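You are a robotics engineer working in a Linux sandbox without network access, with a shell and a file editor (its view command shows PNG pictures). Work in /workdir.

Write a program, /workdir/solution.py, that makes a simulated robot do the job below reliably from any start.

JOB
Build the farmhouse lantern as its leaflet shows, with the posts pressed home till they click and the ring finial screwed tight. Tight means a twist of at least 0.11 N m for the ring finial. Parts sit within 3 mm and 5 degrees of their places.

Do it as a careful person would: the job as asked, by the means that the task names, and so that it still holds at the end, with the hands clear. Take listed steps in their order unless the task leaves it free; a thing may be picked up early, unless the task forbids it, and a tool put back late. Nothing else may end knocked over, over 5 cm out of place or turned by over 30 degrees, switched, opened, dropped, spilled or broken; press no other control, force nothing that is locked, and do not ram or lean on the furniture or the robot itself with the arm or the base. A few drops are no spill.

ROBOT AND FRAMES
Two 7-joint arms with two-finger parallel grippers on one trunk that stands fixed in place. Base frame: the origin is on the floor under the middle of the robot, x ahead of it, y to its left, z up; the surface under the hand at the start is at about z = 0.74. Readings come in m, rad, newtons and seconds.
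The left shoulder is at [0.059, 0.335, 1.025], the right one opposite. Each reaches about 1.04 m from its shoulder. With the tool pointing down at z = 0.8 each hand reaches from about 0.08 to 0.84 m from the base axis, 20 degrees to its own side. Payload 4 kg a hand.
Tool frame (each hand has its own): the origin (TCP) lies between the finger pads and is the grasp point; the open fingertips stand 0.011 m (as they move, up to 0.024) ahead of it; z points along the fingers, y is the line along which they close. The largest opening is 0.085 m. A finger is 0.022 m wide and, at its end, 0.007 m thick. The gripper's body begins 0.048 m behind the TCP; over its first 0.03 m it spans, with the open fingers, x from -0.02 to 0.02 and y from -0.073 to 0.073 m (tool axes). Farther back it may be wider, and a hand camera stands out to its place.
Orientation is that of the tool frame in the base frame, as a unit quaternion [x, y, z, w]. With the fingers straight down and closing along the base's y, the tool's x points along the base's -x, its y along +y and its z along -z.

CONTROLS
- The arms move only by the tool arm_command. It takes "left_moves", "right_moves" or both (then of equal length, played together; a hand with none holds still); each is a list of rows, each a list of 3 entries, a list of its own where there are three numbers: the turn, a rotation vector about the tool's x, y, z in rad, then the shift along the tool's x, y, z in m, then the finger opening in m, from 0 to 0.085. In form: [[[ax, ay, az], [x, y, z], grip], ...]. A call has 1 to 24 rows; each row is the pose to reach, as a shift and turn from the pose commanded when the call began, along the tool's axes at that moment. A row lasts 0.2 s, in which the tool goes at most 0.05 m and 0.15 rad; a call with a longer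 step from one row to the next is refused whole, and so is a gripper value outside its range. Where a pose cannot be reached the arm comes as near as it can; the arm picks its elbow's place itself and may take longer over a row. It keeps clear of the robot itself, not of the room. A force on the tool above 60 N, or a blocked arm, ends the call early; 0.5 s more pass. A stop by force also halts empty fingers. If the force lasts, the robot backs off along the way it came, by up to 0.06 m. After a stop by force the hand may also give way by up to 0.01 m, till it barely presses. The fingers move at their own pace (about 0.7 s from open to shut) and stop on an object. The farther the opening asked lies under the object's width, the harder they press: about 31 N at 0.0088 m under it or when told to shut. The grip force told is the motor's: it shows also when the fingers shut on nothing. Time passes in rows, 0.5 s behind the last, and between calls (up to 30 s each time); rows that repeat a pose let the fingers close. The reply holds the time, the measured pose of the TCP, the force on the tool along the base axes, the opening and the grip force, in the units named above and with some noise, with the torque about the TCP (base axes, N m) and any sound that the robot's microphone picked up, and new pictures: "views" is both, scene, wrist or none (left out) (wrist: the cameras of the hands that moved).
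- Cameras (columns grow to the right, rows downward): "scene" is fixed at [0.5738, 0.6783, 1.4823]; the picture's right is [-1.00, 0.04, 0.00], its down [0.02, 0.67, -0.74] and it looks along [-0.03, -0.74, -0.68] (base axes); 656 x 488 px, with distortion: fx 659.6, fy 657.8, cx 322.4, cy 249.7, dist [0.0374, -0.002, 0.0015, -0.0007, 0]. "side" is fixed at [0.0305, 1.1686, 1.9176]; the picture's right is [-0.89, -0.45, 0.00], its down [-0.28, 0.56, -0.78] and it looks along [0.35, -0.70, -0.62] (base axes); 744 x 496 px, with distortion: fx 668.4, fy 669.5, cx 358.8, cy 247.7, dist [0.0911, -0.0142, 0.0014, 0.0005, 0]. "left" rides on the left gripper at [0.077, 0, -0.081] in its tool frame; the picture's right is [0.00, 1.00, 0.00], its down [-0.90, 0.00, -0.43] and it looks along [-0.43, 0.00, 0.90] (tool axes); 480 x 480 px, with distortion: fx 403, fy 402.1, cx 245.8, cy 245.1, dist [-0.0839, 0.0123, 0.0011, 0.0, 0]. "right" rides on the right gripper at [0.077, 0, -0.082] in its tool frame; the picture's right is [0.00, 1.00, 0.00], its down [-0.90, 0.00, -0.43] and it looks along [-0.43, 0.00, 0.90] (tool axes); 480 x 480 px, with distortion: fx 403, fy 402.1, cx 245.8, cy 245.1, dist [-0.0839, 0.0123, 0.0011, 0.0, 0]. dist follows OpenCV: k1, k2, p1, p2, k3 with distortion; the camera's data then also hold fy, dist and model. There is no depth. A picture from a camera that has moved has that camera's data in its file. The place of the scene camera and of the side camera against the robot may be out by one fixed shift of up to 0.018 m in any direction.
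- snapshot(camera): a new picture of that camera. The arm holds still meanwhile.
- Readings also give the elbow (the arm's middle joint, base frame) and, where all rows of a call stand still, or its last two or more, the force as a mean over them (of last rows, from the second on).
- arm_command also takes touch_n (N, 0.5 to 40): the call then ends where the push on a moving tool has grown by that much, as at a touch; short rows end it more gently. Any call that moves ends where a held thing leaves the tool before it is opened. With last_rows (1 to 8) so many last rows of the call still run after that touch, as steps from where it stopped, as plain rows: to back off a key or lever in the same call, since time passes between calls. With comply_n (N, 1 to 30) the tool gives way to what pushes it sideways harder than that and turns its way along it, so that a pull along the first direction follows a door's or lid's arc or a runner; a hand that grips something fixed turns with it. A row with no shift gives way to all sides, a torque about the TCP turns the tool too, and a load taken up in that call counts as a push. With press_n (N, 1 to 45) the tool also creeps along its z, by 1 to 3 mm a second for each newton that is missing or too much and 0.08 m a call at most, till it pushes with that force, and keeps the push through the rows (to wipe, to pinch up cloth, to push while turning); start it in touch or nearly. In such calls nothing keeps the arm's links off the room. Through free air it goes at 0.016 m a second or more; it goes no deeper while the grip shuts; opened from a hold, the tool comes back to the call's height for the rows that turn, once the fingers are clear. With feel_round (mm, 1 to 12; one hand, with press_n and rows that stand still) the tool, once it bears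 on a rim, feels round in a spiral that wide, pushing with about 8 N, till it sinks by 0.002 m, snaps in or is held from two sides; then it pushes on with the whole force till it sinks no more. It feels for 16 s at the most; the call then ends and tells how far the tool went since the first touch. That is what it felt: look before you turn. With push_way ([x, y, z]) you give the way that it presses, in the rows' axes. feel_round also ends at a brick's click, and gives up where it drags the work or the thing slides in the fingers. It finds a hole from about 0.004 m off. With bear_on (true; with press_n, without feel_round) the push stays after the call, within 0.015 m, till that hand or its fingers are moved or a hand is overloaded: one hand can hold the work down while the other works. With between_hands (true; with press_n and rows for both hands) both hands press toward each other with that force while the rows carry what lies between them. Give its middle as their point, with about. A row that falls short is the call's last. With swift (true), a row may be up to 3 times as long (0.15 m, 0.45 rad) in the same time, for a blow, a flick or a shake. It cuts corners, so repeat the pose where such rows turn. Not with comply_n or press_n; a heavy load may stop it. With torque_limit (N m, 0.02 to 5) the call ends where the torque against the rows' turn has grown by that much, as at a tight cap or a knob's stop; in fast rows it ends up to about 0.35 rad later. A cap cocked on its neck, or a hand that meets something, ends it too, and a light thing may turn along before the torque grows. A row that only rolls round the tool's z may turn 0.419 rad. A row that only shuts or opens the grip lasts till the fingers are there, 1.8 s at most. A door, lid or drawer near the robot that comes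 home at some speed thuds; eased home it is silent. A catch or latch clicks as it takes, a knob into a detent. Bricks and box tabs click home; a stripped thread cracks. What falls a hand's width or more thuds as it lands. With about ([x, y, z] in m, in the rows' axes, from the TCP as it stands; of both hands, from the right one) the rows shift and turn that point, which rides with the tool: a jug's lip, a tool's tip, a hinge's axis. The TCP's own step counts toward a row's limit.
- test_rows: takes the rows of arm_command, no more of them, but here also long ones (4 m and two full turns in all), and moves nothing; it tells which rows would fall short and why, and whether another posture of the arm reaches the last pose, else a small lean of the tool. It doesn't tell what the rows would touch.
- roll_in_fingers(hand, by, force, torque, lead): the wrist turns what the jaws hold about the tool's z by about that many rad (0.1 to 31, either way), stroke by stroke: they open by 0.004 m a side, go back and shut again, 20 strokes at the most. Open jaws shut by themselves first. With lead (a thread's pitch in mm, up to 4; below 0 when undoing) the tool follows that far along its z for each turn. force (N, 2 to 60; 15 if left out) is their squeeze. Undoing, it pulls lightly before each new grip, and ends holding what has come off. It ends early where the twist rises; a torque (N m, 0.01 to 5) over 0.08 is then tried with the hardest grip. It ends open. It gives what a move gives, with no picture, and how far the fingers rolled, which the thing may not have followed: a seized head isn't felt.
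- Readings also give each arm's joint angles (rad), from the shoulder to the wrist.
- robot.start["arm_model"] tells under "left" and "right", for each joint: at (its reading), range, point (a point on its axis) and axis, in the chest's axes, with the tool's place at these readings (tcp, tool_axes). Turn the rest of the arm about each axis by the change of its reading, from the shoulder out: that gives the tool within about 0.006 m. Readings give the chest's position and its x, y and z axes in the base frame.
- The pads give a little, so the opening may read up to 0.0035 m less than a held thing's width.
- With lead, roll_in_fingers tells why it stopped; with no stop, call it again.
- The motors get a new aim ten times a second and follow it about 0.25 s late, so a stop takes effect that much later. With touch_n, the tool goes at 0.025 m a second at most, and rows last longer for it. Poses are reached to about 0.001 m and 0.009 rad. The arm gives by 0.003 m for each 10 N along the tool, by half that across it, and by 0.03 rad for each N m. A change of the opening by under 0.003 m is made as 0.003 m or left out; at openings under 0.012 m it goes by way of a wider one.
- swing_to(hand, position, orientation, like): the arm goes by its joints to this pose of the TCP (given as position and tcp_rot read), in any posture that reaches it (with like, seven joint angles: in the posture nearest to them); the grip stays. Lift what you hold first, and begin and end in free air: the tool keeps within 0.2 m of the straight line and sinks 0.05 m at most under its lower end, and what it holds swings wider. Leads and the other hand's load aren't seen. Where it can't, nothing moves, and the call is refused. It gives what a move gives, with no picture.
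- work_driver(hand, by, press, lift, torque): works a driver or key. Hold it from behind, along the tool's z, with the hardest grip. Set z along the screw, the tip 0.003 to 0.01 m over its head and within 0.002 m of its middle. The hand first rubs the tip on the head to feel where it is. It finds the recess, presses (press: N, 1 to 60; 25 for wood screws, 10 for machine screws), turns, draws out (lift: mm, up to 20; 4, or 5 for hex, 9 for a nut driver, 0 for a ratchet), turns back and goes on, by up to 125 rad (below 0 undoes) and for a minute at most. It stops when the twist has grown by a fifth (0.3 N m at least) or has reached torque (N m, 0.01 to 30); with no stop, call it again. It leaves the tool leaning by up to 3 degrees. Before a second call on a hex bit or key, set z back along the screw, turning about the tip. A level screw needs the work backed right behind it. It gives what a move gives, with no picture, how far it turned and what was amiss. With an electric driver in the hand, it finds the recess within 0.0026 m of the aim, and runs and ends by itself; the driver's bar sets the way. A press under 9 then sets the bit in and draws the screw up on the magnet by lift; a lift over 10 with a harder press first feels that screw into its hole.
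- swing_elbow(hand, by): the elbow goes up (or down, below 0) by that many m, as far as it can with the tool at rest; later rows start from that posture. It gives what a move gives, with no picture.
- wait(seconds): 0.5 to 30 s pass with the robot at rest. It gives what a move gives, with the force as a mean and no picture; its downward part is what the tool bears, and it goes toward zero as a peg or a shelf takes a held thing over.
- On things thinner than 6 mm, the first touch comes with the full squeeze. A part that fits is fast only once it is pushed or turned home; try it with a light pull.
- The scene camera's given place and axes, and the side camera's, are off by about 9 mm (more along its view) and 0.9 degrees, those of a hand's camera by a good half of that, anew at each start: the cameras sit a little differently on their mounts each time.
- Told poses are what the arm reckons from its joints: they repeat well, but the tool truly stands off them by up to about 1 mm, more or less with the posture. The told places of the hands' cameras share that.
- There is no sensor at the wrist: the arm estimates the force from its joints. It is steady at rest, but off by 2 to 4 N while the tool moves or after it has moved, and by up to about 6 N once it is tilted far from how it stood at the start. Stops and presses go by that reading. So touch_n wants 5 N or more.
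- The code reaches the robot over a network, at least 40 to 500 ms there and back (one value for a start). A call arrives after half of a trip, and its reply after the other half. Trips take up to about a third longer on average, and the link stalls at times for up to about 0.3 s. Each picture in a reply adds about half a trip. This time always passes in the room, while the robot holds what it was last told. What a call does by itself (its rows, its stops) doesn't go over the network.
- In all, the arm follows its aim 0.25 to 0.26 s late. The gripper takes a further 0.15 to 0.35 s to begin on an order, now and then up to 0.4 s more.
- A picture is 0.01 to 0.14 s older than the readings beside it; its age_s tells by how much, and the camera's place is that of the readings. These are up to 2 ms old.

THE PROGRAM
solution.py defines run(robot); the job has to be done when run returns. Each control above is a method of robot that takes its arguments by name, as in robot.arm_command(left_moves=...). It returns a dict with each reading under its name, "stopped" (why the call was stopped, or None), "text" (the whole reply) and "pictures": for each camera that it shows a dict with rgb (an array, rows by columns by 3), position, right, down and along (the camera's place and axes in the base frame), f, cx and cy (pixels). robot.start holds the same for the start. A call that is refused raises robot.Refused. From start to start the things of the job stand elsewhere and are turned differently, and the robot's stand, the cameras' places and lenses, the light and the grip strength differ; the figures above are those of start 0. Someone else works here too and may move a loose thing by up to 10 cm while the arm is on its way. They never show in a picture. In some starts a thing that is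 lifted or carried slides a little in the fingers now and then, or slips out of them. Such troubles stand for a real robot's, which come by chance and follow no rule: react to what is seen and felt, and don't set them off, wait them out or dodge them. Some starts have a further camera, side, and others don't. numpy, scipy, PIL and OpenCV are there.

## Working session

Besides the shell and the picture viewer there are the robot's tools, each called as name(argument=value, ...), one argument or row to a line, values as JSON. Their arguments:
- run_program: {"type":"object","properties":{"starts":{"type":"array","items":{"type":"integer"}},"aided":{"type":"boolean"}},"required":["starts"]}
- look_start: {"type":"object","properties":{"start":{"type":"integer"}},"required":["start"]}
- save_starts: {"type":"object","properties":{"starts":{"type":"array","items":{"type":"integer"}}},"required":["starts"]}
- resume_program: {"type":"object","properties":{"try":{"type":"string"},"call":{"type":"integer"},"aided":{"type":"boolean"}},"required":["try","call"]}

Start 0 reads:
t: 0.0
left_position: [0.4814, 0.2513, 1.0291]
left_tcp_rot: [0.0, 1.0, 0.0, 0.0]
left_force: [0.0, 0.0, 0.0]
left_moment: [0.0, 0.0, 0.0]
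left_opening: 0.0852
left_gripper_force: 0.0
left_joint angles: [-0.166, 0.349, -0.49, 1.534, 0.169, 1.3, 2.798]
left_elbow: [0.1981, 0.359, 1.4211]
right_position: [0.5215, -0.1527, 1.0277]
right_tcp_rot: [0.0, 1.0, 0.0, 0.001]
right_force: [0.0, 0.0, 0.0]
right_moment: [0.0, 0.0, 0.0]
right_opening: 0.0852
right_gripper_force: 0.1
right_joint angles: [-0.016, 0.543, -0.661, 1.302, 0.328, 1.403, 2.513]
right_elbow: [0.274, -0.3399, 1.387]
chest position: [0.0001, -0.0, 1.0248]
chest axes: [[1.0, 0.0, 0.0], [0.0, 1.0, 0.0], [0.0, 0.0, 1.0]]
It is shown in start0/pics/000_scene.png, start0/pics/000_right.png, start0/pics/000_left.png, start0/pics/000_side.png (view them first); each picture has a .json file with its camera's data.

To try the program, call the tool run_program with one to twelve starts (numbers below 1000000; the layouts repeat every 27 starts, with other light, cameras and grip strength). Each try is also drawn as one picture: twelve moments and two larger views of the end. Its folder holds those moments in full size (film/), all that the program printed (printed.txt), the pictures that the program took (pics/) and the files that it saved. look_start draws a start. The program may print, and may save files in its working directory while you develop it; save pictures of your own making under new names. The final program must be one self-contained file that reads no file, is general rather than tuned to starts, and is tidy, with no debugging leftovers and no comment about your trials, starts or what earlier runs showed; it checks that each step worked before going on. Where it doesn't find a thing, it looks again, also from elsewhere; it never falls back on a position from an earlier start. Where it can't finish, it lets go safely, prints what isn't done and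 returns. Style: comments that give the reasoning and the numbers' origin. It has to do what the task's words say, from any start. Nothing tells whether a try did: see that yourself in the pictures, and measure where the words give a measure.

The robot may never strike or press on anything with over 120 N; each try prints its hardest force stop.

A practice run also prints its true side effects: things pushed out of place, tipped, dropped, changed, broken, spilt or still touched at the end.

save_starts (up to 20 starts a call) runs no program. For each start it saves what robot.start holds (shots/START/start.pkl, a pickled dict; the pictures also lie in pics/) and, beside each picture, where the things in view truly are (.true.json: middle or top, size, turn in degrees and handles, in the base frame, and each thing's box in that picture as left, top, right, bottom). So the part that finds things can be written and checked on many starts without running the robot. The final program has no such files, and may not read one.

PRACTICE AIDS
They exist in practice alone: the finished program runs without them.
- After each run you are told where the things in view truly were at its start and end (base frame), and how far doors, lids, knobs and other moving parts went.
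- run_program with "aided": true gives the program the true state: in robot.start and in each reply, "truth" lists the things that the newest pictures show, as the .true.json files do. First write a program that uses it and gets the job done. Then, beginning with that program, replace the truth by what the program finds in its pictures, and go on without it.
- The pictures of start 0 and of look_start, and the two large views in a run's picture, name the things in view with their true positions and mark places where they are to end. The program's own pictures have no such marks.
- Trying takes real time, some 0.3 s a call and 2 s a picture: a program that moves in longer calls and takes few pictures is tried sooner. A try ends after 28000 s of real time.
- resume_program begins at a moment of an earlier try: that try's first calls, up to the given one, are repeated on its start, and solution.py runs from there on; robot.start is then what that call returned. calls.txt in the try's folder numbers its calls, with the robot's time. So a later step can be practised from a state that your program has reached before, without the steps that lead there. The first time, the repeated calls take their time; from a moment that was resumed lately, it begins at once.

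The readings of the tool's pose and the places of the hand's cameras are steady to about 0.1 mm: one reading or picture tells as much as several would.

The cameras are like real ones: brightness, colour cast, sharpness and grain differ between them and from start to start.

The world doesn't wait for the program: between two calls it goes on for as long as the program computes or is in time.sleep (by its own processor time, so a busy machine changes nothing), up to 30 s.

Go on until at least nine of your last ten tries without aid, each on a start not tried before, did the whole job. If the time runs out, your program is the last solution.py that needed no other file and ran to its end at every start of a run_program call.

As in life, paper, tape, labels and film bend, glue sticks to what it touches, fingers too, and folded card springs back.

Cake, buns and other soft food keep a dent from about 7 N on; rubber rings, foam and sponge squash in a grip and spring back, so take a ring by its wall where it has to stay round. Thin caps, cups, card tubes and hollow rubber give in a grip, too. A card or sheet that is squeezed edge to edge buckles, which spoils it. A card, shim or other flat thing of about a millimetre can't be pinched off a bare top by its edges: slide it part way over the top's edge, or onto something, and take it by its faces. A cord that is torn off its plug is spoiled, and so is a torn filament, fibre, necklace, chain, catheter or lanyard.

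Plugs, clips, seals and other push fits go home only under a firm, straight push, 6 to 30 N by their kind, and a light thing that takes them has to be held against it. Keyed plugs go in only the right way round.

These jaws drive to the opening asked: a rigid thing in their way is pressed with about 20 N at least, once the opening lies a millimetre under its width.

```bash
cd /workdir; ls -laR . | head -60; cat start0/pics/*.json; nproc; free -g; python3 -c "import cv2, scipy, numpy; print(cv2.__version__, scipy.__version__, numpy.__version__)"; python3 --version
```

```text
.:
total 16
drwxr-xr-x  4 agent agent 4096 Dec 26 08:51 .
drwxr-xr-x 22 root  root  4096 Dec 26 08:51 ..
drwxr-xr-x  2 agent agent 4096 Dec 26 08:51 pics
drwxr-xr-x  3 agent agent 4096 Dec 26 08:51 start0

./pics:
total 8
drwxr-xr-x 2 agent agent 4096 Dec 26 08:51 .
drwxr-xr-x 4 agent agent 4096 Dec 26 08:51 ..

./start0:
total 12
drwxr-xr-x 3 agent agent 4096 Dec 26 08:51 .
drwxr-xr-x 4 agent agent 4096 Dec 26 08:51 ..
drwxr-xr-x 2 agent agent 4096 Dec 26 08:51 pics

./start0/pics:
total 1672
drwxr-xr-x 2 agent agent   4096 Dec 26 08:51 .
drwxr-xr-x 3 agent agent   4096 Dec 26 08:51 ..
-rw-r--r-- 1 agent agent    269 Jan  1  1970 000_left.json
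-rw-r--r-- 1 agent agent 326491 Jan  1  1970 000_left.png
-rw-r--r-- 1 agent agent    271 Jan  1  1970 000_right.json
-rw-r--r-- 1 agent agent 321760 Jan  1  1970 000_right.png
-rw-r--r-- 1 agent agent    275 Jan  1  1970 000_scene.json
-rw-r--r-- 1 agent agent 473896 Jan  1  1970 000_scene.png
-rw-r--r-- 1 agent agent    277 Jan  1  1970 000_side.json
-rw-r--r-- 1 agent agent 560205 Jan  1  1970 000_side.png
{"position": [0.4053, 0.2515, 1.1095], "right": [0.0012, 1.0, 0.0021], "down": [0.9021, -0.002, 0.4315], "along": [0.4315, 0.0013, -0.9021], "f": 403.0, "cx": 245.8, "cy": 245.1, "fy": 402.1, "dist": [-0.0839, 0.0123, 0.0011, 0.0, 0], "model": "radial", "age_s": 0.045}{"position": [0.4435, -0.1519, 1.1095], "right": [0.0008, 1.0, 0.0013], "down": [0.9017, -0.0012, 0.4322], "along": [0.4322, 0.0008, -0.9017], "f": 403.0, "cx": 245.8, "cy": 245.1, "fy": 402.1, "dist": [-0.0839, 0.0123, 0.0011, 0.0, 0], "model": "radial", "age_s": 0.026}{"position": [0.5738, 0.6783, 1.4823], "right": [-0.9993, 0.0361, 0.0], "down": [0.0244, 0.6746, -0.7378], "along": [-0.0266, -0.7373, -0.675], "f": 659.6, "cx": 322.4, "cy": 249.7, "fy": 657.8, "dist": [0.0374, -0.002, 0.0015, -0.0007, 0], "model": "radial", "age_s": 0.052}{"position": [0.0305, 1.1686, 1.9176], "right": [-0.8931, -0.4498, 0.0], "down": [-0.2799, 0.5558, -0.7828], "along": [0.3521, -0.6991, -0.6223], "f": 668.4, "cx": 358.8, "cy": 247.7, "fy": 669.5, "dist": [0.0911, -0.0142, 0.0014, 0.0005, 0], "model": "radial", "age_s": 0.079}2
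               total        used        free      shared  buff/cache   available
Mem:               3           0           3           0           0           3
Swap:              0           0           0
4.12.0 1.16.1 2.3.5
Python 3.13.15
```

View /workdir/start0/pics/000_scene.png

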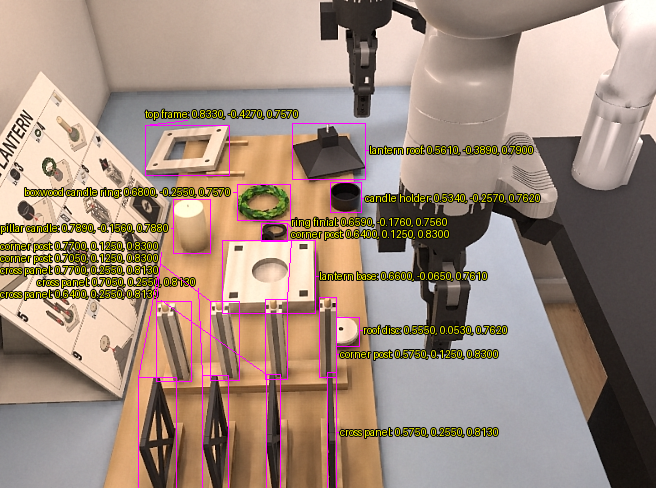

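View /workdir/start0/pics/000_right.png

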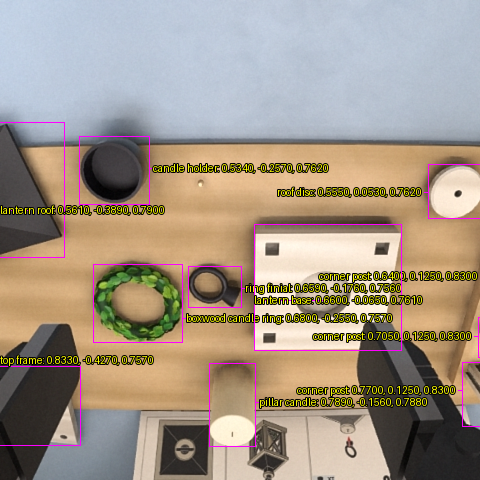

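View /workdir/start0/pics/000_left.png

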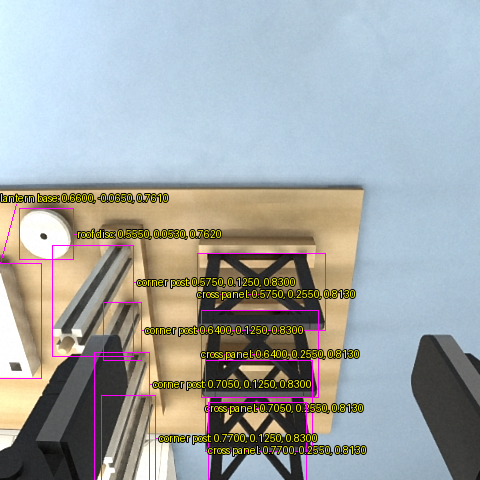

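View /workdir/start0/pics/000_side.png

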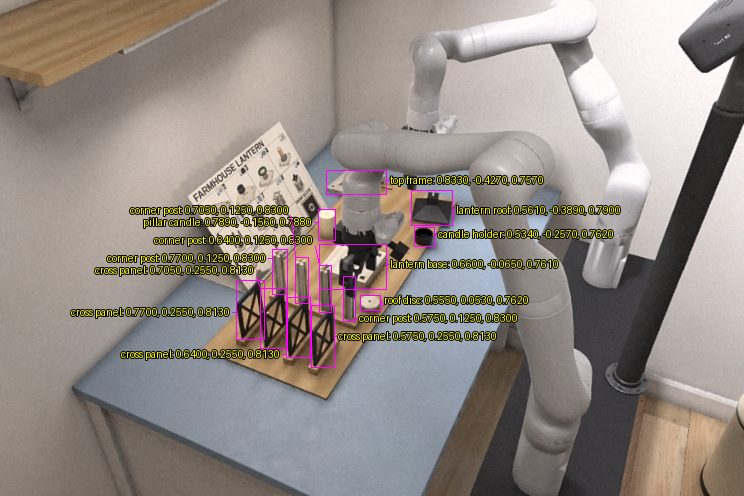

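save_starts(
  starts=[0,1,2,3,4,5,6,7,8,9,10,11,12,13,14,15,16,17,18,19],
)

```text
shots/0: start.pkl, pics/000_scene.true.json, pics/000_right.true.json, pics/000_left.true.json, pics/000_side.true.json
shots/1: start.pkl, pics/000_scene.true.json, pics/000_right.true.json, pics/000_left.true.json, pics/000_side.true.json
shots/2: start.pkl, pics/000_scene.true.json, pics/000_right.true.json, pics/000_left.true.json, pics/000_side.true.json
shots/3: start.pkl, pics/000_scene.true.json, pics/000_right.true.json, pics/000_left.true.json, pics/000_side.true.json
shots/4: start.pkl, pics/000_scene.true.json, pics/000_right.true.json, pics/000_left.true.json, pics/000_side.true.json
shots/5: start.pkl, pics/000_scene.true.json, pics/000_right.true.json, pics/000_left.true.json, pics/000_side.true.json
shots/6: start.pkl, pics/000_scene.true.json, pics/000_right.true.json, pics/000_left.true.json, pics/000_side.true.json
shots/7: start.pkl, pics/000_scene.true.json, pics/000_right.true.json, pics/000_left.true.json, pics/000_side.true.json
shots/8: start.pkl, pics/000_scene.true.json, pics/000_right.true.json, pics/000_left.true.json, pics/000_side.true.json
shots/9: start.pkl, pics/000_scene.true.json, pics/000_right.true.json, pics/000_left.true.json, pics/000_side.true.json
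shots/10: start.pkl, pics/000_scene.true.json, pics/000_right.true.json, pics/000_left.true.json, pics/000_side.true.json
shots/11: start.pkl, pics/000_scene.true.json, pics/000_right.true.json, pics/000_left.true.json, pics/000_side.true.json
shots/12: start.pkl, pics/000_scene.true.json, pics/000_right.true.json, pics/000_left.true.json, pics/000_side.true.json
shots/13: start.pkl, pics/000_scene.true.json, pics/000_right.true.json, pics/000_left.true.json, pics/000_side.true.json
shots/14: start.pkl, pics/000_scene.true.json, pics/000_right.true.json, pics/000_left.true.json, pics/000_side.true.json
shots/15: start.pkl, pics/000_scene.true.json, pics/000_right.true.json, pics/000_left.true.json, pics/000_side.true.json
shots/16: start.pkl, pics/000_scene.true.json, pics/000_right.true.json, pics/000_left.true.json, pics/000_side.true.json
shots/17: start.pkl, pics/000_scene.true.json, pics/000_right.true.json, pics/000_left.true.json, pics/000_side.true.json
shots/18: start.pkl, pics/000_scene.true.json, pics/000_right.true.json, pics/000_left.true.json, pics/000_side.true.json
shots/19: start.pkl, pics/000_scene.true.json, pics/000_right.true.json, pics/000_left.true.json, pics/000_side.true.json
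```

save_starts(
  starts=[20,21,22,23,24,25,26],
)

```text
shots/20: start.pkl, pics/000_scene.true.json, pics/000_right.true.json, pics/000_left.true.json, pics/000_side.true.json
shots/21: start.pkl, pics/000_scene.true.json, pics/000_right.true.json, pics/000_left.true.json, pics/000_side.true.json
shots/22: start.pkl, pics/000_scene.true.json, pics/000_right.true.json, pics/000_left.true.json, pics/000_side.true.json
shots/23: start.pkl, pics/000_scene.true.json, pics/000_right.true.json, pics/000_left.true.json, pics/000_side.true.json
shots/24: start.pkl, pics/000_scene.true.json, pics/000_right.true.json, pics/000_left.true.json, pics/000_side.true.json
shots/25: start.pkl, pics/000_scene.true.json, pics/000_right.true.json, pics/000_left.true.json, pics/000_side.true.json
shots/26: start.pkl, pics/000_scene.true.json, pics/000_right.true.json, pics/000_left.true.json, pics/000_side.true.json
```

```bash
cd /workdir; ls shots/0 shots/0/pics; cat shots/0/pics/000_scene.true.json; echo; python3 -c "
import pickle
d=pickle.load(open('shots/0/start.pkl','rb'))
for k,v in d.items():
    if k=='pictures':
        for c,p in v.items(): print(c,{a:(b if a!='rgb' else b.shape) for a,b in p.items()})
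    else: print(k,':',v)
"
```

```text
shots/0:
pics
start.pkl

shots/0/pics:
000_left.json
000_left.png
000_left.true.json
000_right.json
000_right.png
000_right.true.json
000_scene.json
000_scene.png
000_scene.true.json
000_side.json
000_side.png
000_side.true.json
{"time_s": 0.0, "things": [{"name": "candle holder", "centre": [0.534, -0.257, 0.762], "size": [0.054, 0.054, 0.026], "yaw": 81.0, "tilt": 0, "foot_top_z": [0.749, 0.775], "box": [330, 182, 361, 212]}, {"name": "boxwood candle ring", "centre": [0.68, -0.255, 0.757], "size": [0.092, 0.088, 0.016], "yaw": -90.0, "tilt": 0, "foot_top_z": [0.749, 0.765], "box": [237, 184, 290, 220]}, {"name": "pillar candle", "centre": [0.789, -0.156, 0.788], "size": [0.047, 0.047, 0.079], "yaw": 70.0, "tilt": 0, "foot_top_z": [0.749, 0.828], "box": [173, 199, 210, 253]}, {"name": "cross panel", "centre": [0.575, 0.255, 0.813], "size": [0.091, 0.006, 0.129], "yaw": -90.0, "tilt": 0, "foot_top_z": [0.749, 0.878], "box": [327, 372, 336, 496]}, {"name": "cross panel", "centre": [0.64, 0.255, 0.813], "size": [0.091, 0.006, 0.129], "yaw": -90.0, "tilt": 0, "foot_top_z": [0.749, 0.878], "box": [266, 374, 280, 498]}, {"name": "cross panel", "centre": [0.705, 0.255, 0.813], "size": [0.091, 0.006, 0.129], "yaw": -90.0, "tilt": 0, "foot_top_z": [0.749, 0.878], "box": [202, 375, 228, 500]}, {"name": "cross panel", "centre": [0.77, 0.255, 0.813], "size": [0.091, 0.006, 0.129], "yaw": -90.0, "tilt": 0, "foot_top_z": [0.749, 0.878], "box": [138, 377, 176, 501]}, {"name": "top frame", "centre": [0.833, -0.427, 0.757], "size": [0.136, 0.136, 0.012], "yaw": 83.0, "tilt": 8, "foot_top_z": [0.74, 0.774], "box": [145, 125, 229, 175]}, {"name": "lantern roof", "centre": [0.561, -0.389, 0.79], "size": [0.112, 0.112, 0.083], "yaw": 15.0, "tilt": 0, "foot_top_z":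 [0.749, 0.832], "box": [292, 123, 365, 179]}, {"name": "roof disc", "centre": [0.555, 0.053, 0.762], "size": [0.05, 0.05, 0.01], "yaw": -90.0, "tilt": 0, "foot_top_z": [0.757, 0.767], "box": [336, 317, 359, 346]}, {"name": "corner post", "centre": [0.575, 0.125, 0.83], "size": [0.02, 0.02, 0.152], "yaw": -90.0, "tilt": 0, "foot_top_z": [0.754, 0.906], "box": [319, 297, 336, 377]}, {"name": "corner post", "centre": [0.64, 0.125, 0.83], "size": [0.02, 0.02, 0.152], "yaw": -90.0, "tilt": 0, "foot_top_z": [0.754, 0.906], "box": [265, 299, 287, 379]}, {"name": "corner post", "centre": [0.705, 0.125, 0.83], "size": [0.02, 0.02, 0.152], "yaw": -90.0, "tilt": 0, "foot_top_z": [0.754, 0.906], "box": [210, 301, 239, 380]}, {"name": "corner post", "centre": [0.77, 0.125, 0.83], "size": [0.02, 0.02, 0.152], "yaw": -90.0, "tilt": 0, "foot_top_z": [0.754, 0.906], "box": [156, 301, 191, 381]}, {"name": "ring finial", "centre": [0.659, -0.176, 0.756], "size": [0.045, 0.022, 0.055], "yaw": -23.0, "tilt": 99, "foot_top_z": [0.741, 0.771], "box": [261, 223, 287, 241]}, {"name": "lantern base", "centre": [0.66, -0.065, 0.761], "size": [0.136, 0.136, 0.024], "yaw": -90.0, "tilt": 0, "foot_top_z": [0.749, 0.773], "box": [222, 240, 315, 313]}]}
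stopped : None
text : t: 0.0
left_position: [0.4814, 0.2513, 1.0291]
left_tcp_rot: [0.0, 1.0, 0.0, 0.0]
left_force: [0.0, 0.0, 0.0]
left_moment: [0.0, 0.0, 0.0]
left_opening: 0.0852
left_gripper_force: 0.0
left_joint angles: [-0.166, 0.349, -0.49, 1.534, 0.169, 1.3, 2.798]
left_elbow: [0.1981, 0.359, 1.4211]
right_position: [0.5215, -0.1527, 1.0277]
right_tcp_rot: [0.0, 1.0, 0.0, 0.001]
right_force: [0.0, 0.0, 0.0]
right_moment: [0.0, 0.0, 0.0]
right_opening: 0.0852
right_gripper_force: 0.1
right_joint angles: [-0.016, 0.543, -0.661, 1.302, 0.328, 1.403, 2.513]
right_elbow: [0.274, -0.3399, 1.387]
chest position: [0.0001, -0.0, 1.0248]
chest axes: [[1.0, 0.0, 0.0], [0.0, 1.0, 0.0], [0.0, 0.0, 1.0]]
t : 0.0
left_position : [0.4814, 0.2513, 1.0291]
left_tcp_rot : [0.0, 1.0, 0.0, 0.0]
left_force : [0.0, 0.0, 0.0]
left_moment : [0.0, 0.0, 0.0]
left_opening : 0.0852
left_gripper_force : 0.0
left_joint angles : [-0.166, 0.349, -0.49, 1.534, 0.169, 1.3, 2.798]
left_elbow : [0.1981, 0.359, 1.4211]
right_position : [0.5215, -0.1527, 1.0277]
right_tcp_rot : [0.0, 1.0, 0.0, 0.001]
right_force : [0.0, 0.0, 0.0]
right_moment : [0.0, 0.0, 0.0]
right_opening : 0.0852
right_gripper_force : 0.1
right_joint angles : [-0.016, 0.543, -0.661, 1.302, 0.328, 1.403, 2.513]
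right_elbow : [0.274, -0.3399, 1.387]
chest position : [0.0001, -0.0, 1.0248]
chest axes : [[1.0, 0.0, 0.0], [0.0, 1.0, 0.0], [0.0, 0.0, 1.0]]
scene {'position': array([0.5738, 0.6783, 1.4823]), 'right': array([-0.9993,  0.0361,  0.    ]), 'down': array([ 0.0244,  0.6746, -0.7378]), 'along': array([-0.0266, -0.7373, -0.675 ]), 'f': 659.6, 'cx': 322.4, 'cy': 249.7, 'fy': 657.8, 'dist': array([ 0.0374, -0.002 ,  0.0015, -0.0007,  0.    ]), 'model': 'radial', 'age_s': 0.052, 'rgb': (488, 656, 3)}
right {'position': array([ 0.4435, -0.1519,  1.1095]), 'right': array([8.0e-04, 1.0e+00, 1.3e-03]), 'down': array([ 0.9017, -0.0012,  0.4322]), 'along': array([ 4.322e-01,  8.000e-04, -9.017e-01]), 'f': 403.0, 'cx': 245.8, 'cy': 245.1, 'fy': 402.1, 'dist': array([-0.0839,  0.0123,  0.0011,  0.    ,  0.    ]), 'model': 'radial', 'age_s': 0.026, 'rgb': (480, 480, 3)}
left {'position': array([0.4053, 0.2515, 1.1095]), 'right': array([0.0012, 1.    , 0.0021]), 'down': array([ 0.9021, -0.002 ,  0.4315]), 'along': array([ 0.4315,  0.0013, -0.9021]), 'f': 403.0, 'cx': 245.8, 'cy': 245.1, 'fy': 402.1, 'dist': array([-0.0839,  0.0123,  0.0011,  0.    ,  0.    ]), 'model': 'radial', 'age_s': 0.045, 'rgb': (480, 480, 3)}
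side {'position': array([0.0305, 1.1686, 1.9176]), 'right': array([-0.8931, -0.4498,  0.    ]), 'down': array([-0.2799,  0.5558, -0.7828]), 'along': array([ 0.3521, -0.6991, -0.6223]), 'f': 668.4, 'cx': 358.8, 'cy': 247.7, 'fy': 669.5, 'dist': array([ 0.0911, -0.0142,  0.0014,  0.0005,  0.    ]), 'model': 'radial', 'age_s': 0.079, 'rgb': (496, 744, 3)}
arm_model : {'left': {'at': [-0.16616, 0.34889, -0.49009, 1.5338, 0.1686, 1.30062, 2.79759], 'range': [[-3.05433, 3.05433], [-2.19911, 2.19911], [-3.05433, 3.05433], [0.03491, 2.53073], [-3.05433, 3.05433], [-2.04204, 2.04204], [-3.05433, 3.05433]], 'point': [[0.06, 0.33, -0.1284], [0.0591, 0.3353, 0.0], [0.129, 0.3535, 0.1977], [0.198, 0.3594, 0.3964], [0.3853, 0.2856, 0.3419], [0.4814, 0.2511, 0.3137], [0.4815, 0.251, 0.1462]], 'axis': [[0.0, 0.0, -1.0], [-0.1654, 0.9862, 0.0], [0.3371, 0.0565, 0.9398], [0.2904, 0.9433, -0.1609], [0.9075, -0.3248, -0.2665], [0.3372, 0.9414, 0.0008], [0.0007, 0.0006, -1.0]], 'slides': [False, False, False, False, False, False, False], 'tcp': [0.4815, 0.2511, 0.0042], 'tool_axes': [[-1.0, 0.0, -0.0007], [0.0, 1.0, 0.0006], [0.0007, 0.0006, -1.0]]}, 'right': {'at': [-0.01588, 0.54262, -0.66131, 1.30219, 0.32812, 1.40324, 2.5138], 'range': [[-3.05433, 3.05433], [-2.19911, 2.19911], [-3.05433, 3.05433], [0.03491, 2.53073], [-3.05433, 3.05433], [-2.04204, 2.04204], [-3.05433, 3.05433]], 'point': [[0.06, -0.33, -0.1284], [0.0599, -0.3354, 0.0], [0.1684, -0.3435, 0.1802], [0.2738, -0.3401, 0.3623], [0.4368, -0.2143, 0.3298], [0.5213, -0.1527, 0.3123], [0.5214, -0.1526, 0.1448]], 'axis': [[0.0, 0.0, 1.0], [0.0159, 0.9999, 0.0], [-0.5163, 0.0082, -0.8564], [-0.5133, 0.7975, 0.3171], [-0.798, -0.5795, 0.1656], [-0.5877, 0.8091, -0.0007], [-0.0014, -0.0001, 1.0]], 'slides': [False, False, False, False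, False, False, False], 'tcp': [0.5216, -0.1526, 0.0028], 'tool_axes': [[-1.0, -0.0003, -0.0013], [-0.0003, 1.0, 0.0001], [0.0014, 0.0001, -1.0]]}}
```

```bash
cd /workdir; mkdir -p dev tmp; cat > dev/mont.py <<'E'
import sys, numpy as np
from PIL import Image, ImageDraw
def mont(paths,out,cols,scale=1.0,labels=None):
    ims=[Image.open(p).convert('RGB') if isinstance(p,str) else Image.fromarray(p) for p in paths]
    ims=[i.resize((int(i.width*scale),int(i.height*scale)),Image.LANCZOS) for i in ims]
    w=max(i.width for i in ims);h=max(i.height for i in ims)
    rows=(len(ims)+cols-1)//cols
    M=Image.new('RGB',(w*cols,h*rows))
    d=ImageDraw.Draw(M)
    for k,i in enumerate(ims):
        M.paste(i,(k%cols*w,k//cols*h))
        d.text((k%cols*w+3,k//cols*h+3),labels[k] if labels else (paths[k][-28:] if isinstance(paths[k],str) else str(k)),fill=(255,0,0))
    M.save(out)
if __name__=='__main__':
    mont(sys.argv[4:],sys.argv[1],int(sys.argv[2]),float(sys.argv[3]))
E
python3 dev/mont.py tmp/a.png 3 1 shots/{0,1,2,3,4,5,6,7,8}/pics/000_scene.png
python3 dev/mont.py tmp/b.png 3 1 shots/{9,10,11,12,13,14,15,16,17}/pics/000_scene.png
python3 dev/mont.py tmp/c.png 3 1 shots/{18,19,20,21,22,23,24,25,26}/pics/000_scene.png
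python3 - <<'E'
import json
for s in range(27):
    T={}
    for c in ['scene','side','left','right']:
        try: d=json.load(open(f'/workdir/shots/{s}/pics/000_{c}.true.json'))
        except: continue
        for t in d['things']: T[(t['name'],tuple(t['centre']))]=t
    print('---',s)
    seen={}
    for k,t in sorted(T.items()):
        seen.setdefault(t['name'],[]).append(t)
    for n,l in seen.items():
        print('  ',n,l[0]['size'],' | '.join(f"{t['centre']} y{t['yaw']} t{t['tilt']}" for t in l))
    if s>5: break
E
```

```text
--- 0
   boxwood candle ring [0.092, 0.088, 0.016] [0.68, -0.255, 0.757] y-90.0 t0
   candle holder [0.054, 0.054, 0.026] [0.534, -0.257, 0.762] y81.0 t0
   corner post [0.02, 0.02, 0.152] [0.575, 0.125, 0.83] y-90.0 t0 | [0.64, 0.125, 0.83] y-90.0 t0 | [0.705, 0.125, 0.83] y-90.0 t0 | [0.77, 0.125, 0.83] y-90.0 t0
   cross panel [0.091, 0.006, 0.129] [0.575, 0.255, 0.813] y-90.0 t0 | [0.64, 0.255, 0.813] y-90.0 t0 | [0.705, 0.255, 0.813] y-90.0 t0 | [0.77, 0.255, 0.813] y-90.0 t0
   lantern base [0.136, 0.136, 0.024] [0.66, -0.065, 0.761] y-90.0 t0
   lantern roof [0.112, 0.112, 0.083] [0.561, -0.389, 0.79] y15.0 t0
   pillar candle [0.047, 0.047, 0.079] [0.789, -0.156, 0.788] y70.0 t0
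   ring finial [0.045, 0.022, 0.055] [0.659, -0.176, 0.756] y-23.0 t99
   roof disc [0.05, 0.05, 0.01] [0.555, 0.053, 0.762] y-90.0 t0
   top frame [0.136, 0.136, 0.012] [0.833, -0.427, 0.757] y83.0 t8
--- 1
   boxwood candle ring [0.092, 0.088, 0.016] [0.68, -0.205, 0.757] y-90.0 t0
   candle holder [0.054, 0.054, 0.026] [0.571, -0.225, 0.762] y105.0 t0
   corner post [0.02, 0.02, 0.152] [0.575, 0.175, 0.83] y-90.0 t0 | [0.64, 0.175, 0.83] y-90.0 t0 | [0.705, 0.175, 0.83] y-90.0 t0 | [0.77, 0.175, 0.83] y-90.0 t0
   cross panel [0.091, 0.006, 0.129] [0.575, 0.305, 0.813] y-90.0 t0 | [0.64, 0.305, 0.813] y-90.0 t0 | [0.705, 0.305, 0.813] y-90.0 t0 | [0.77, 0.305, 0.813] y-90.0 t0
   lantern base [0.136, 0.136, 0.024] [0.66, -0.015, 0.761] y-90.0 t0
   lantern roof [0.112, 0.112, 0.083] [0.582, -0.399, 0.79] y-127.0 t0
   pillar candle [0.047, 0.047, 0.079] [0.8, -0.019, 0.788] y-154.0 t0
   ring finial [0.045, 0.022, 0.055] [0.504, -0.137, 0.752] y-140.0 t111
   roof disc [0.05, 0.05, 0.01] [0.555, 0.103, 0.762] y-90.0 t0
   top frame [0.136, 0.136, 0.012] [0.828, -0.343, 0.758] y-24.0 t8
--- 2
   boxwood candle ring [0.092, 0.088, 0.016] [0.684, -0.282, 0.757] y-80.0 t0
   candle holder [0.054, 0.054, 0.026] [0.521, -0.323, 0.762] y165.0 t0
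   corner post [0.02, 0.02, 0.152] [0.525, 0.075, 0.83] y-90.0 t0 | [0.59, 0.075, 0.83] y-90.0 t0 | [0.655, 0.075, 0.83] y-90.0 t0 | [0.72, 0.075, 0.83] y-90.0 t0
   cross panel [0.091, 0.006, 0.129] [0.525, 0.205, 0.813] y-90.0 t0 | [0.59, 0.205, 0.813] y-90.0 t0 | [0.655, 0.205, 0.813] y-90.0 t0 | [0.72, 0.205, 0.813] y-90.0 t0
   lantern base [0.136, 0.136, 0.024] [0.61, -0.115, 0.761] y-90.0 t0
   lantern roof [0.112, 0.112, 0.083] [0.552, -0.499, 0.79] y105.0 t0
   pillar candle [0.047, 0.047, 0.079] [0.736, -0.175, 0.788] y-105.0 t0
   ring finial [0.045, 0.022, 0.055] [0.596, -0.284, 0.756] y32.0 t99
   roof disc [0.05, 0.05, 0.01] [0.505, 0.003, 0.762] y-90.0 t0
   top frame [0.136, 0.136, 0.012] [0.742, -0.494, 0.759] y157.0 t5
--- 3
   boxwood candle ring [0.092, 0.088, 0.016] [0.63, -0.205, 0.757] y-90.0 t0
   candle holder [0.054, 0.054, 0.026] [0.534, -0.233, 0.762] y167.0 t0
   corner post [0.02, 0.02, 0.152] [0.525, 0.175, 0.83] y-90.0 t0 | [0.59, 0.175, 0.83] y-90.0 t0 | [0.655, 0.175, 0.83] y-90.0 t0 | [0.72, 0.175, 0.83] y-90.0 t0
   cross panel [0.091, 0.006, 0.129] [0.525, 0.305, 0.813] y-90.0 t0 | [0.59, 0.305, 0.813] y-90.0 t0 | [0.655, 0.305, 0.813] y-90.0 t0 | [0.72, 0.305, 0.813] y-90.0 t0
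   lantern base [0.136, 0.136, 0.024] [0.61, -0.015, 0.761] y-90.0 t0
   lantern roof [0.112, 0.112, 0.083] [0.45, -0.355, 0.788] y-78.0 t10
   pillar candle [0.047, 0.047, 0.079] [0.742, -0.148, 0.788] y-173.0 t0
   ring finial [0.045, 0.022, 0.055] [0.572, -0.315, 0.756] y121.0 t99
   roof disc [0.05, 0.05, 0.01] [0.505, 0.103, 0.762] y-90.0 t0
   top frame [0.136, 0.136, 0.012] [0.68, -0.389, 0.76] y6.0 t4
--- 4
   boxwood candle ring [0.092, 0.088, 0.016] [0.716, -0.241, 0.757] y176.0 t0
   candle holder [0.054, 0.054, 0.026] [0.619, -0.252, 0.762] y-156.0 t0
   corner post [0.02, 0.02, 0.152] [0.575, 0.125, 0.83] y-90.0 t0 | [0.64, 0.125, 0.83] y-90.0 t0 | [0.705, 0.125, 0.83] y-90.0 t0 | [0.77, 0.125, 0.83] y-90.0 t0
   cross panel [0.091, 0.006, 0.129] [0.575, 0.255, 0.813] y-90.0 t0 | [0.64, 0.255, 0.813] y-90.0 t0 | [0.705, 0.255, 0.813] y-90.0 t0 | [0.77, 0.255, 0.813] y-90.0 t0
   lantern base [0.136, 0.136, 0.024] [0.66, -0.065, 0.761] y-90.0 t0
   lantern roof [0.112, 0.112, 0.083] [0.541, -0.394, 0.79] y130.0 t0
   pillar candle [0.047, 0.047, 0.079] [0.777, -0.094, 0.788] y108.0 t0
   ring finial [0.045, 0.022, 0.055] [0.506, -0.247, 0.751] y168.0 t90
   roof disc [0.05, 0.05, 0.01] [0.555, 0.053, 0.762] y-90.0 t0
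   top frame [0.136, 0.136, 0.012] [0.838, -0.419, 0.757] y72.0 t7
--- 5
   boxwood candle ring [0.092, 0.088, 0.016] [0.68, -0.205, 0.757] y-90.0 t0
   candle holder [0.054, 0.054, 0.026] [0.525, -0.21, 0.762] y-79.0 t0
   corner post [0.02, 0.02, 0.152] [0.575, 0.175, 0.83] y-90.0 t0 | [0.64, 0.175, 0.83] y-90.0 t0 | [0.705, 0.175, 0.83] y-90.0 t0 | [0.77, 0.175, 0.83] y-90.0 t0
   cross panel [0.091, 0.006, 0.129] [0.575, 0.305, 0.813] y-90.0 t0 | [0.64, 0.305, 0.813] y-90.0 t0 | [0.705, 0.305, 0.813] y-90.0 t0 | [0.77, 0.305, 0.813] y-90.0 t0
   lantern base [0.136, 0.136, 0.024] [0.66, -0.015, 0.761] y-90.0 t0
   lantern roof [0.112, 0.112, 0.083] [0.578, -0.451, 0.788] y-22.0 t9
   pillar candle [0.047, 0.047, 0.079] [0.767, -0.234, 0.788] y-157.0 t0
   ring finial [0.045, 0.022, 0.055] [0.503, -0.146, 0.75] y164.0 t91
   roof disc [0.05, 0.05, 0.01] [0.555, 0.103, 0.762] y-90.0 t0
   top frame [0.136, 0.136, 0.012] [0.755, -0.35, 0.763] y-90.0 t0
--- 6
   boxwood candle ring [0.092, 0.088, 0.016] [0.63, -0.205, 0.757] y-90.0 t0
   candle holder [0.054, 0.054, 0.026] [0.508, -0.236, 0.762] y-105.0 t0
   corner post [0.02, 0.02, 0.152] [0.525, 0.175, 0.83] y-90.0 t0 | [0.59, 0.175, 0.83] y-90.0 t0 | [0.655, 0.175, 0.83] y-90.0 t0 | [0.72, 0.175, 0.83] y-90.0 t0
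   cross panel [0.091, 0.006, 0.129] [0.525, 0.305, 0.813] y-90.0 t0 | [0.59, 0.305, 0.813] y-90.0 t0 | [0.655, 0.305, 0.813] y-90.0 t0 | [0.72, 0.305, 0.813] y-90.0 t0
   lantern base [0.136, 0.136, 0.024] [0.61, -0.015, 0.761] y-90.0 t0
   lantern roof [0.112, 0.112, 0.083] [0.47, -0.389, 0.79] y89.0 t0
   pillar candle [0.047, 0.047, 0.079] [0.737, -0.063, 0.788] y-83.0 t0
   ring finial [0.045, 0.022, 0.055] [0.604, -0.335, 0.756] y129.0 t99
   roof disc [0.05, 0.05, 0.01] [0.505, 0.103, 0.762] y-90.0 t0
   top frame [0.136, 0.136, 0.012] [0.762, -0.356, 0.76] y-11.0 t8
```

View /workdir/tmp/a.png

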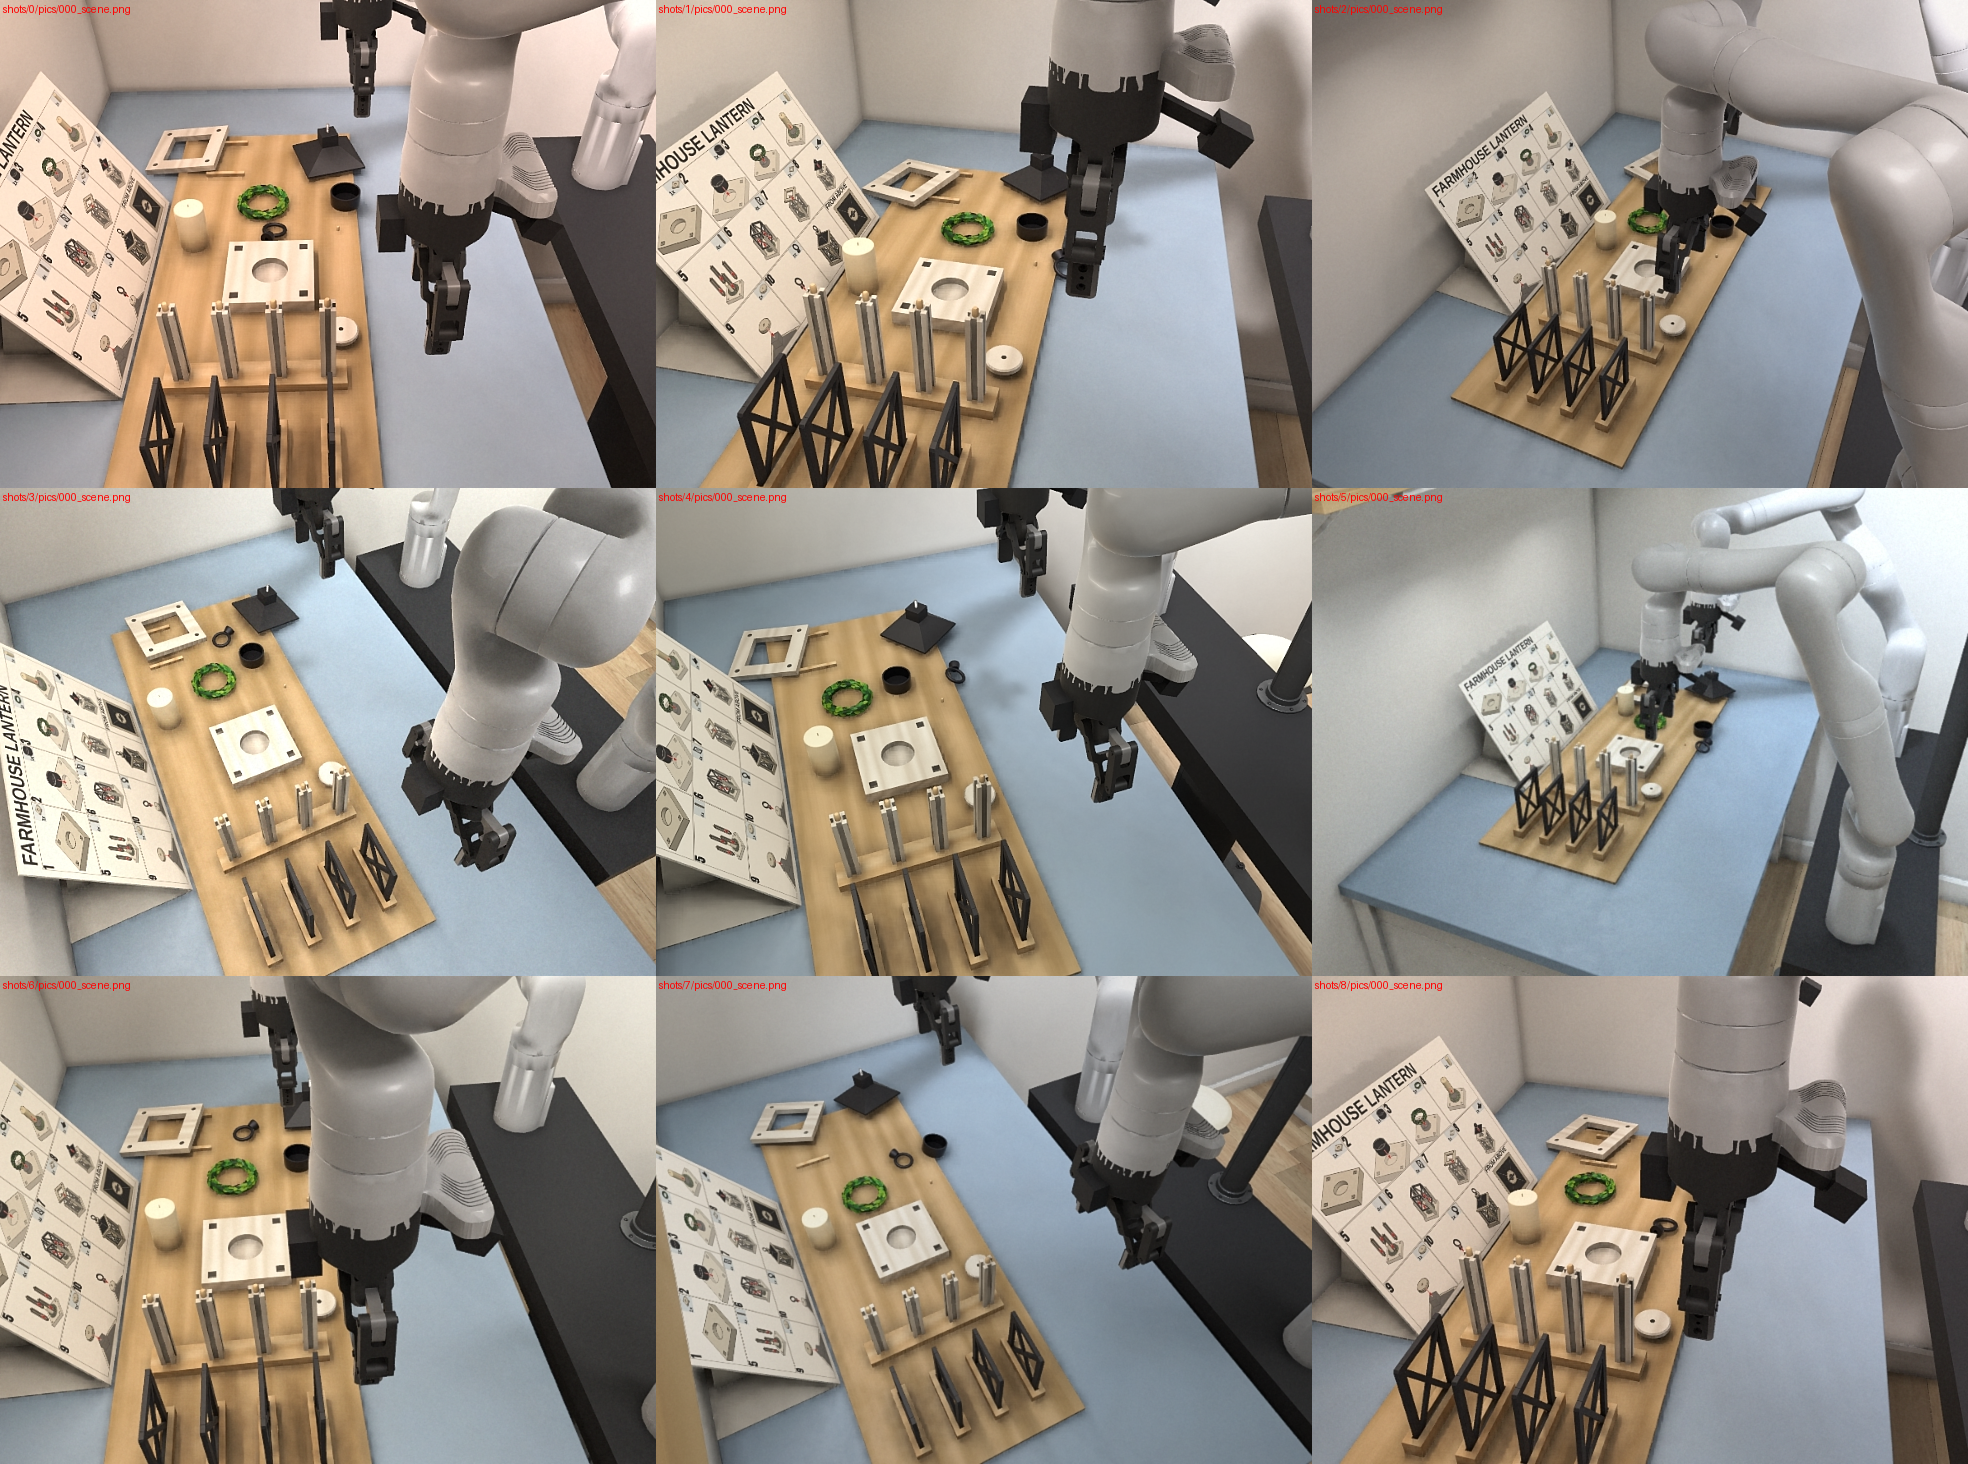

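```bash
cd /workdir; python3 - <<'E'
import json,pickle
import numpy as np
L={}
for s in range(27):
    T={}
    for c in ['scene','side','left','right']:
        try: d=json.load(open(f'/workdir/shots/{s}/pics/000_{c}.true.json'))
        except: continue
        for t in d['things']: T[(t['name'],tuple(t['centre']))]=t
    seen={}
    for k,t in sorted(T.items()):
        seen.setdefault(t['name'],[]).append(t)
    L[s]=seen
    st=pickle.load(open(f'shots/{s}/start.pkl','rb'))
    b=np.array(seen['lantern base'][0]['centre'])
    o=f"{s:2d} B{b[0]:.3f},{b[1]:.3f},{b[2]:.3f} y{seen['lantern base'][0]['yaw']:.0f}"
    for n,a in [('boxwood candle ring','W'),('candle holder','H'),('pillar candle','C'),('lantern roof','R'),('top frame','F'),('ring finial','f'),('roof disc','D')]:
        if n in seen:
            t=seen[n][0];c=t['centre']
            o+=f" {a}({(c[0]-b[0])*1000:.0f},{(c[1]-b[1])*1000:.0f},{c[2]*1000:.0f} y{t['yaw']:.0f} t{t['tilt']})"
    print(o, 'side' in st['pictures'])
pickle.dump(L,open('dev/layouts.pkl','wb'))
print(set(n for s in L for n in L[s]))
print(set((n,tuple(t['size'])) for s in L for n in L[s] for t in L[s][n]))
E
```

```text
 0 B0.660,-0.065,0.761 y-90 W(20,-190,757 y-90 t0) H(-126,-192,762 y81 t0) C(129,-91,788 y70 t0) R(-99,-324,790 y15 t0) F(173,-362,757 y83 t8) f(-1,-111,756 y-23 t99) D(-105,118,762 y-90 t0) True
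 1 B0.660,-0.015,0.761 y-90 W(20,-190,757 y-90 t0) H(-89,-210,762 y105 t0) C(140,-4,788 y-154 t0) R(-78,-384,790 y-127 t0) F(168,-328,758 y-24 t8) f(-156,-122,752 y-140 t111) D(-105,118,762 y-90 t0) True
 2 B0.610,-0.115,0.761 y-90 W(74,-167,757 y-80 t0) H(-89,-208,762 y165 t0) C(126,-60,788 y-105 t0) R(-58,-384,790 y105 t0) F(132,-379,759 y157 t5) f(-14,-169,756 y32 t99) D(-105,118,762 y-90 t0) True
 3 B0.610,-0.015,0.761 y-90 W(20,-190,757 y-90 t0) H(-76,-218,762 y167 t0) C(132,-133,788 y-173 t0) R(-160,-340,788 y-78 t10) F(70,-374,760 y6 t4) f(-38,-300,756 y121 t99) D(-105,118,762 y-90 t0) True
 4 B0.660,-0.065,0.761 y-90 W(56,-176,757 y176 t0) H(-41,-187,762 y-156 t0) C(117,-29,788 y108 t0) R(-119,-329,790 y130 t0) F(178,-354,757 y72 t7) f(-154,-182,751 y168 t90) D(-105,118,762 y-90 t0) True
 5 B0.660,-0.015,0.761 y-90 W(20,-190,757 y-90 t0) H(-135,-195,762 y-79 t0) C(107,-219,788 y-157 t0) R(-82,-436,788 y-22 t9) F(95,-335,763 y-90 t0) f(-157,-131,750 y164 t91) D(-105,118,762 y-90 t0) True
 6 B0.610,-0.015,0.761 y-90 W(20,-190,757 y-90 t0) H(-102,-221,762 y-105 t0) C(127,-48,788 y-83 t0) R(-140,-374,790 y89 t0) F(152,-341,760 y-11 t8) f(-6,-320,756 y129 t99) D(-105,118,762 y-90 t0) True
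 7 B0.610,-0.165,0.761 y-90 W(26,-144,757 y-96 t0) H(-156,-206,759 y-148 t16) C(133,-72,788 y-134 t0) R(-79,-433,789 y115 t9) F(108,-421,759 y-26 t8) f(-78,-202,756 y-151 t99) D(-105,118,762 y-90 t0) True
 8 B0.660,-0.065,0.761 y-90 W(82,-191,757 y116 t0) H(-126,-226,762 y-114 t0) C(142,-38,788 y-150 t0) R(-65,-355,790 y144 t0) F(136,-376,759 y-16 t5) f(-70,-114,756 y-18 t99) D(-105,118,762 y-90 t0) True
 9 B0.610,-0.015,0.761 y-90 W(129,-165,757 y-94 t0) H(-120,-185,762 y149 t0) C(114,35,788 y-148 t0) R(-144,-323,790 y71 t0) F(42,-364,761 y41 t4) f(-123,-84,756 y-147 t99) D(-105,118,762 y-90 t0) True
10 B0.610,-0.015,0.761 y-90 W(20,-190,757 y-90 t0) H(-151,-142,761 y-154 t19) C(127,-90,788 y-173 t0) R(-133,-337,790 y-145 t0) F(194,-331,754 y73 t6) f(0,-102,756 y177 t99) D(-105,118,762 y-90 t0) True
11 B0.610,-0.015,0.761 y-90 W(55,-202,757 y21 t0) H(-133,-191,762 y1 t0) C(143,-73,788 y-28 t0) R(-129,-313,790 y71 t0) F(154,-368,759 y-147 t7) f(-147,-116,752 y89 t87) D(-105,118,762 y-90 t0) True
12 B0.660,-0.015,0.761 y-90 W(13,-139,757 y-173 t0) H(-150,-66,761 y-102 t21) C(110,-114,788 y-85 t0) R(-120,-298,790 y54 t0) F(74,-405,759 y82 t11) f(-14,122,756 y-114 t99) D(-105,118,762 y-90 t0) True
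13 B0.660,-0.065,0.761 y-90 W(64,-182,757 y-10 t0) H(-135,-221,762 y-64 t0) C(124,-53,788 y-21 t0) R(-111,-432,789 y-129 t9) F(89,-429,758 y39 t7) f(-132,-124,756 y-146 t99) D(-105,118,762 y-90 t0) True
14 B0.660,-0.065,0.761 y-90 W(20,-190,757 y-90 t0) H(-90,-190,762 y-90 t0) C(125,-159,788 y84 t0) R(-22,-353,790 y-88 t0) F(181,-367,757 y157 t7) f(-78,-118,756 y-94 t99) D(-105,118,762 y-90 t0) TrueTraceback (most recent call last):
  File "<stdin>", line 15, in <module>
KeyError: 'lantern base'
```

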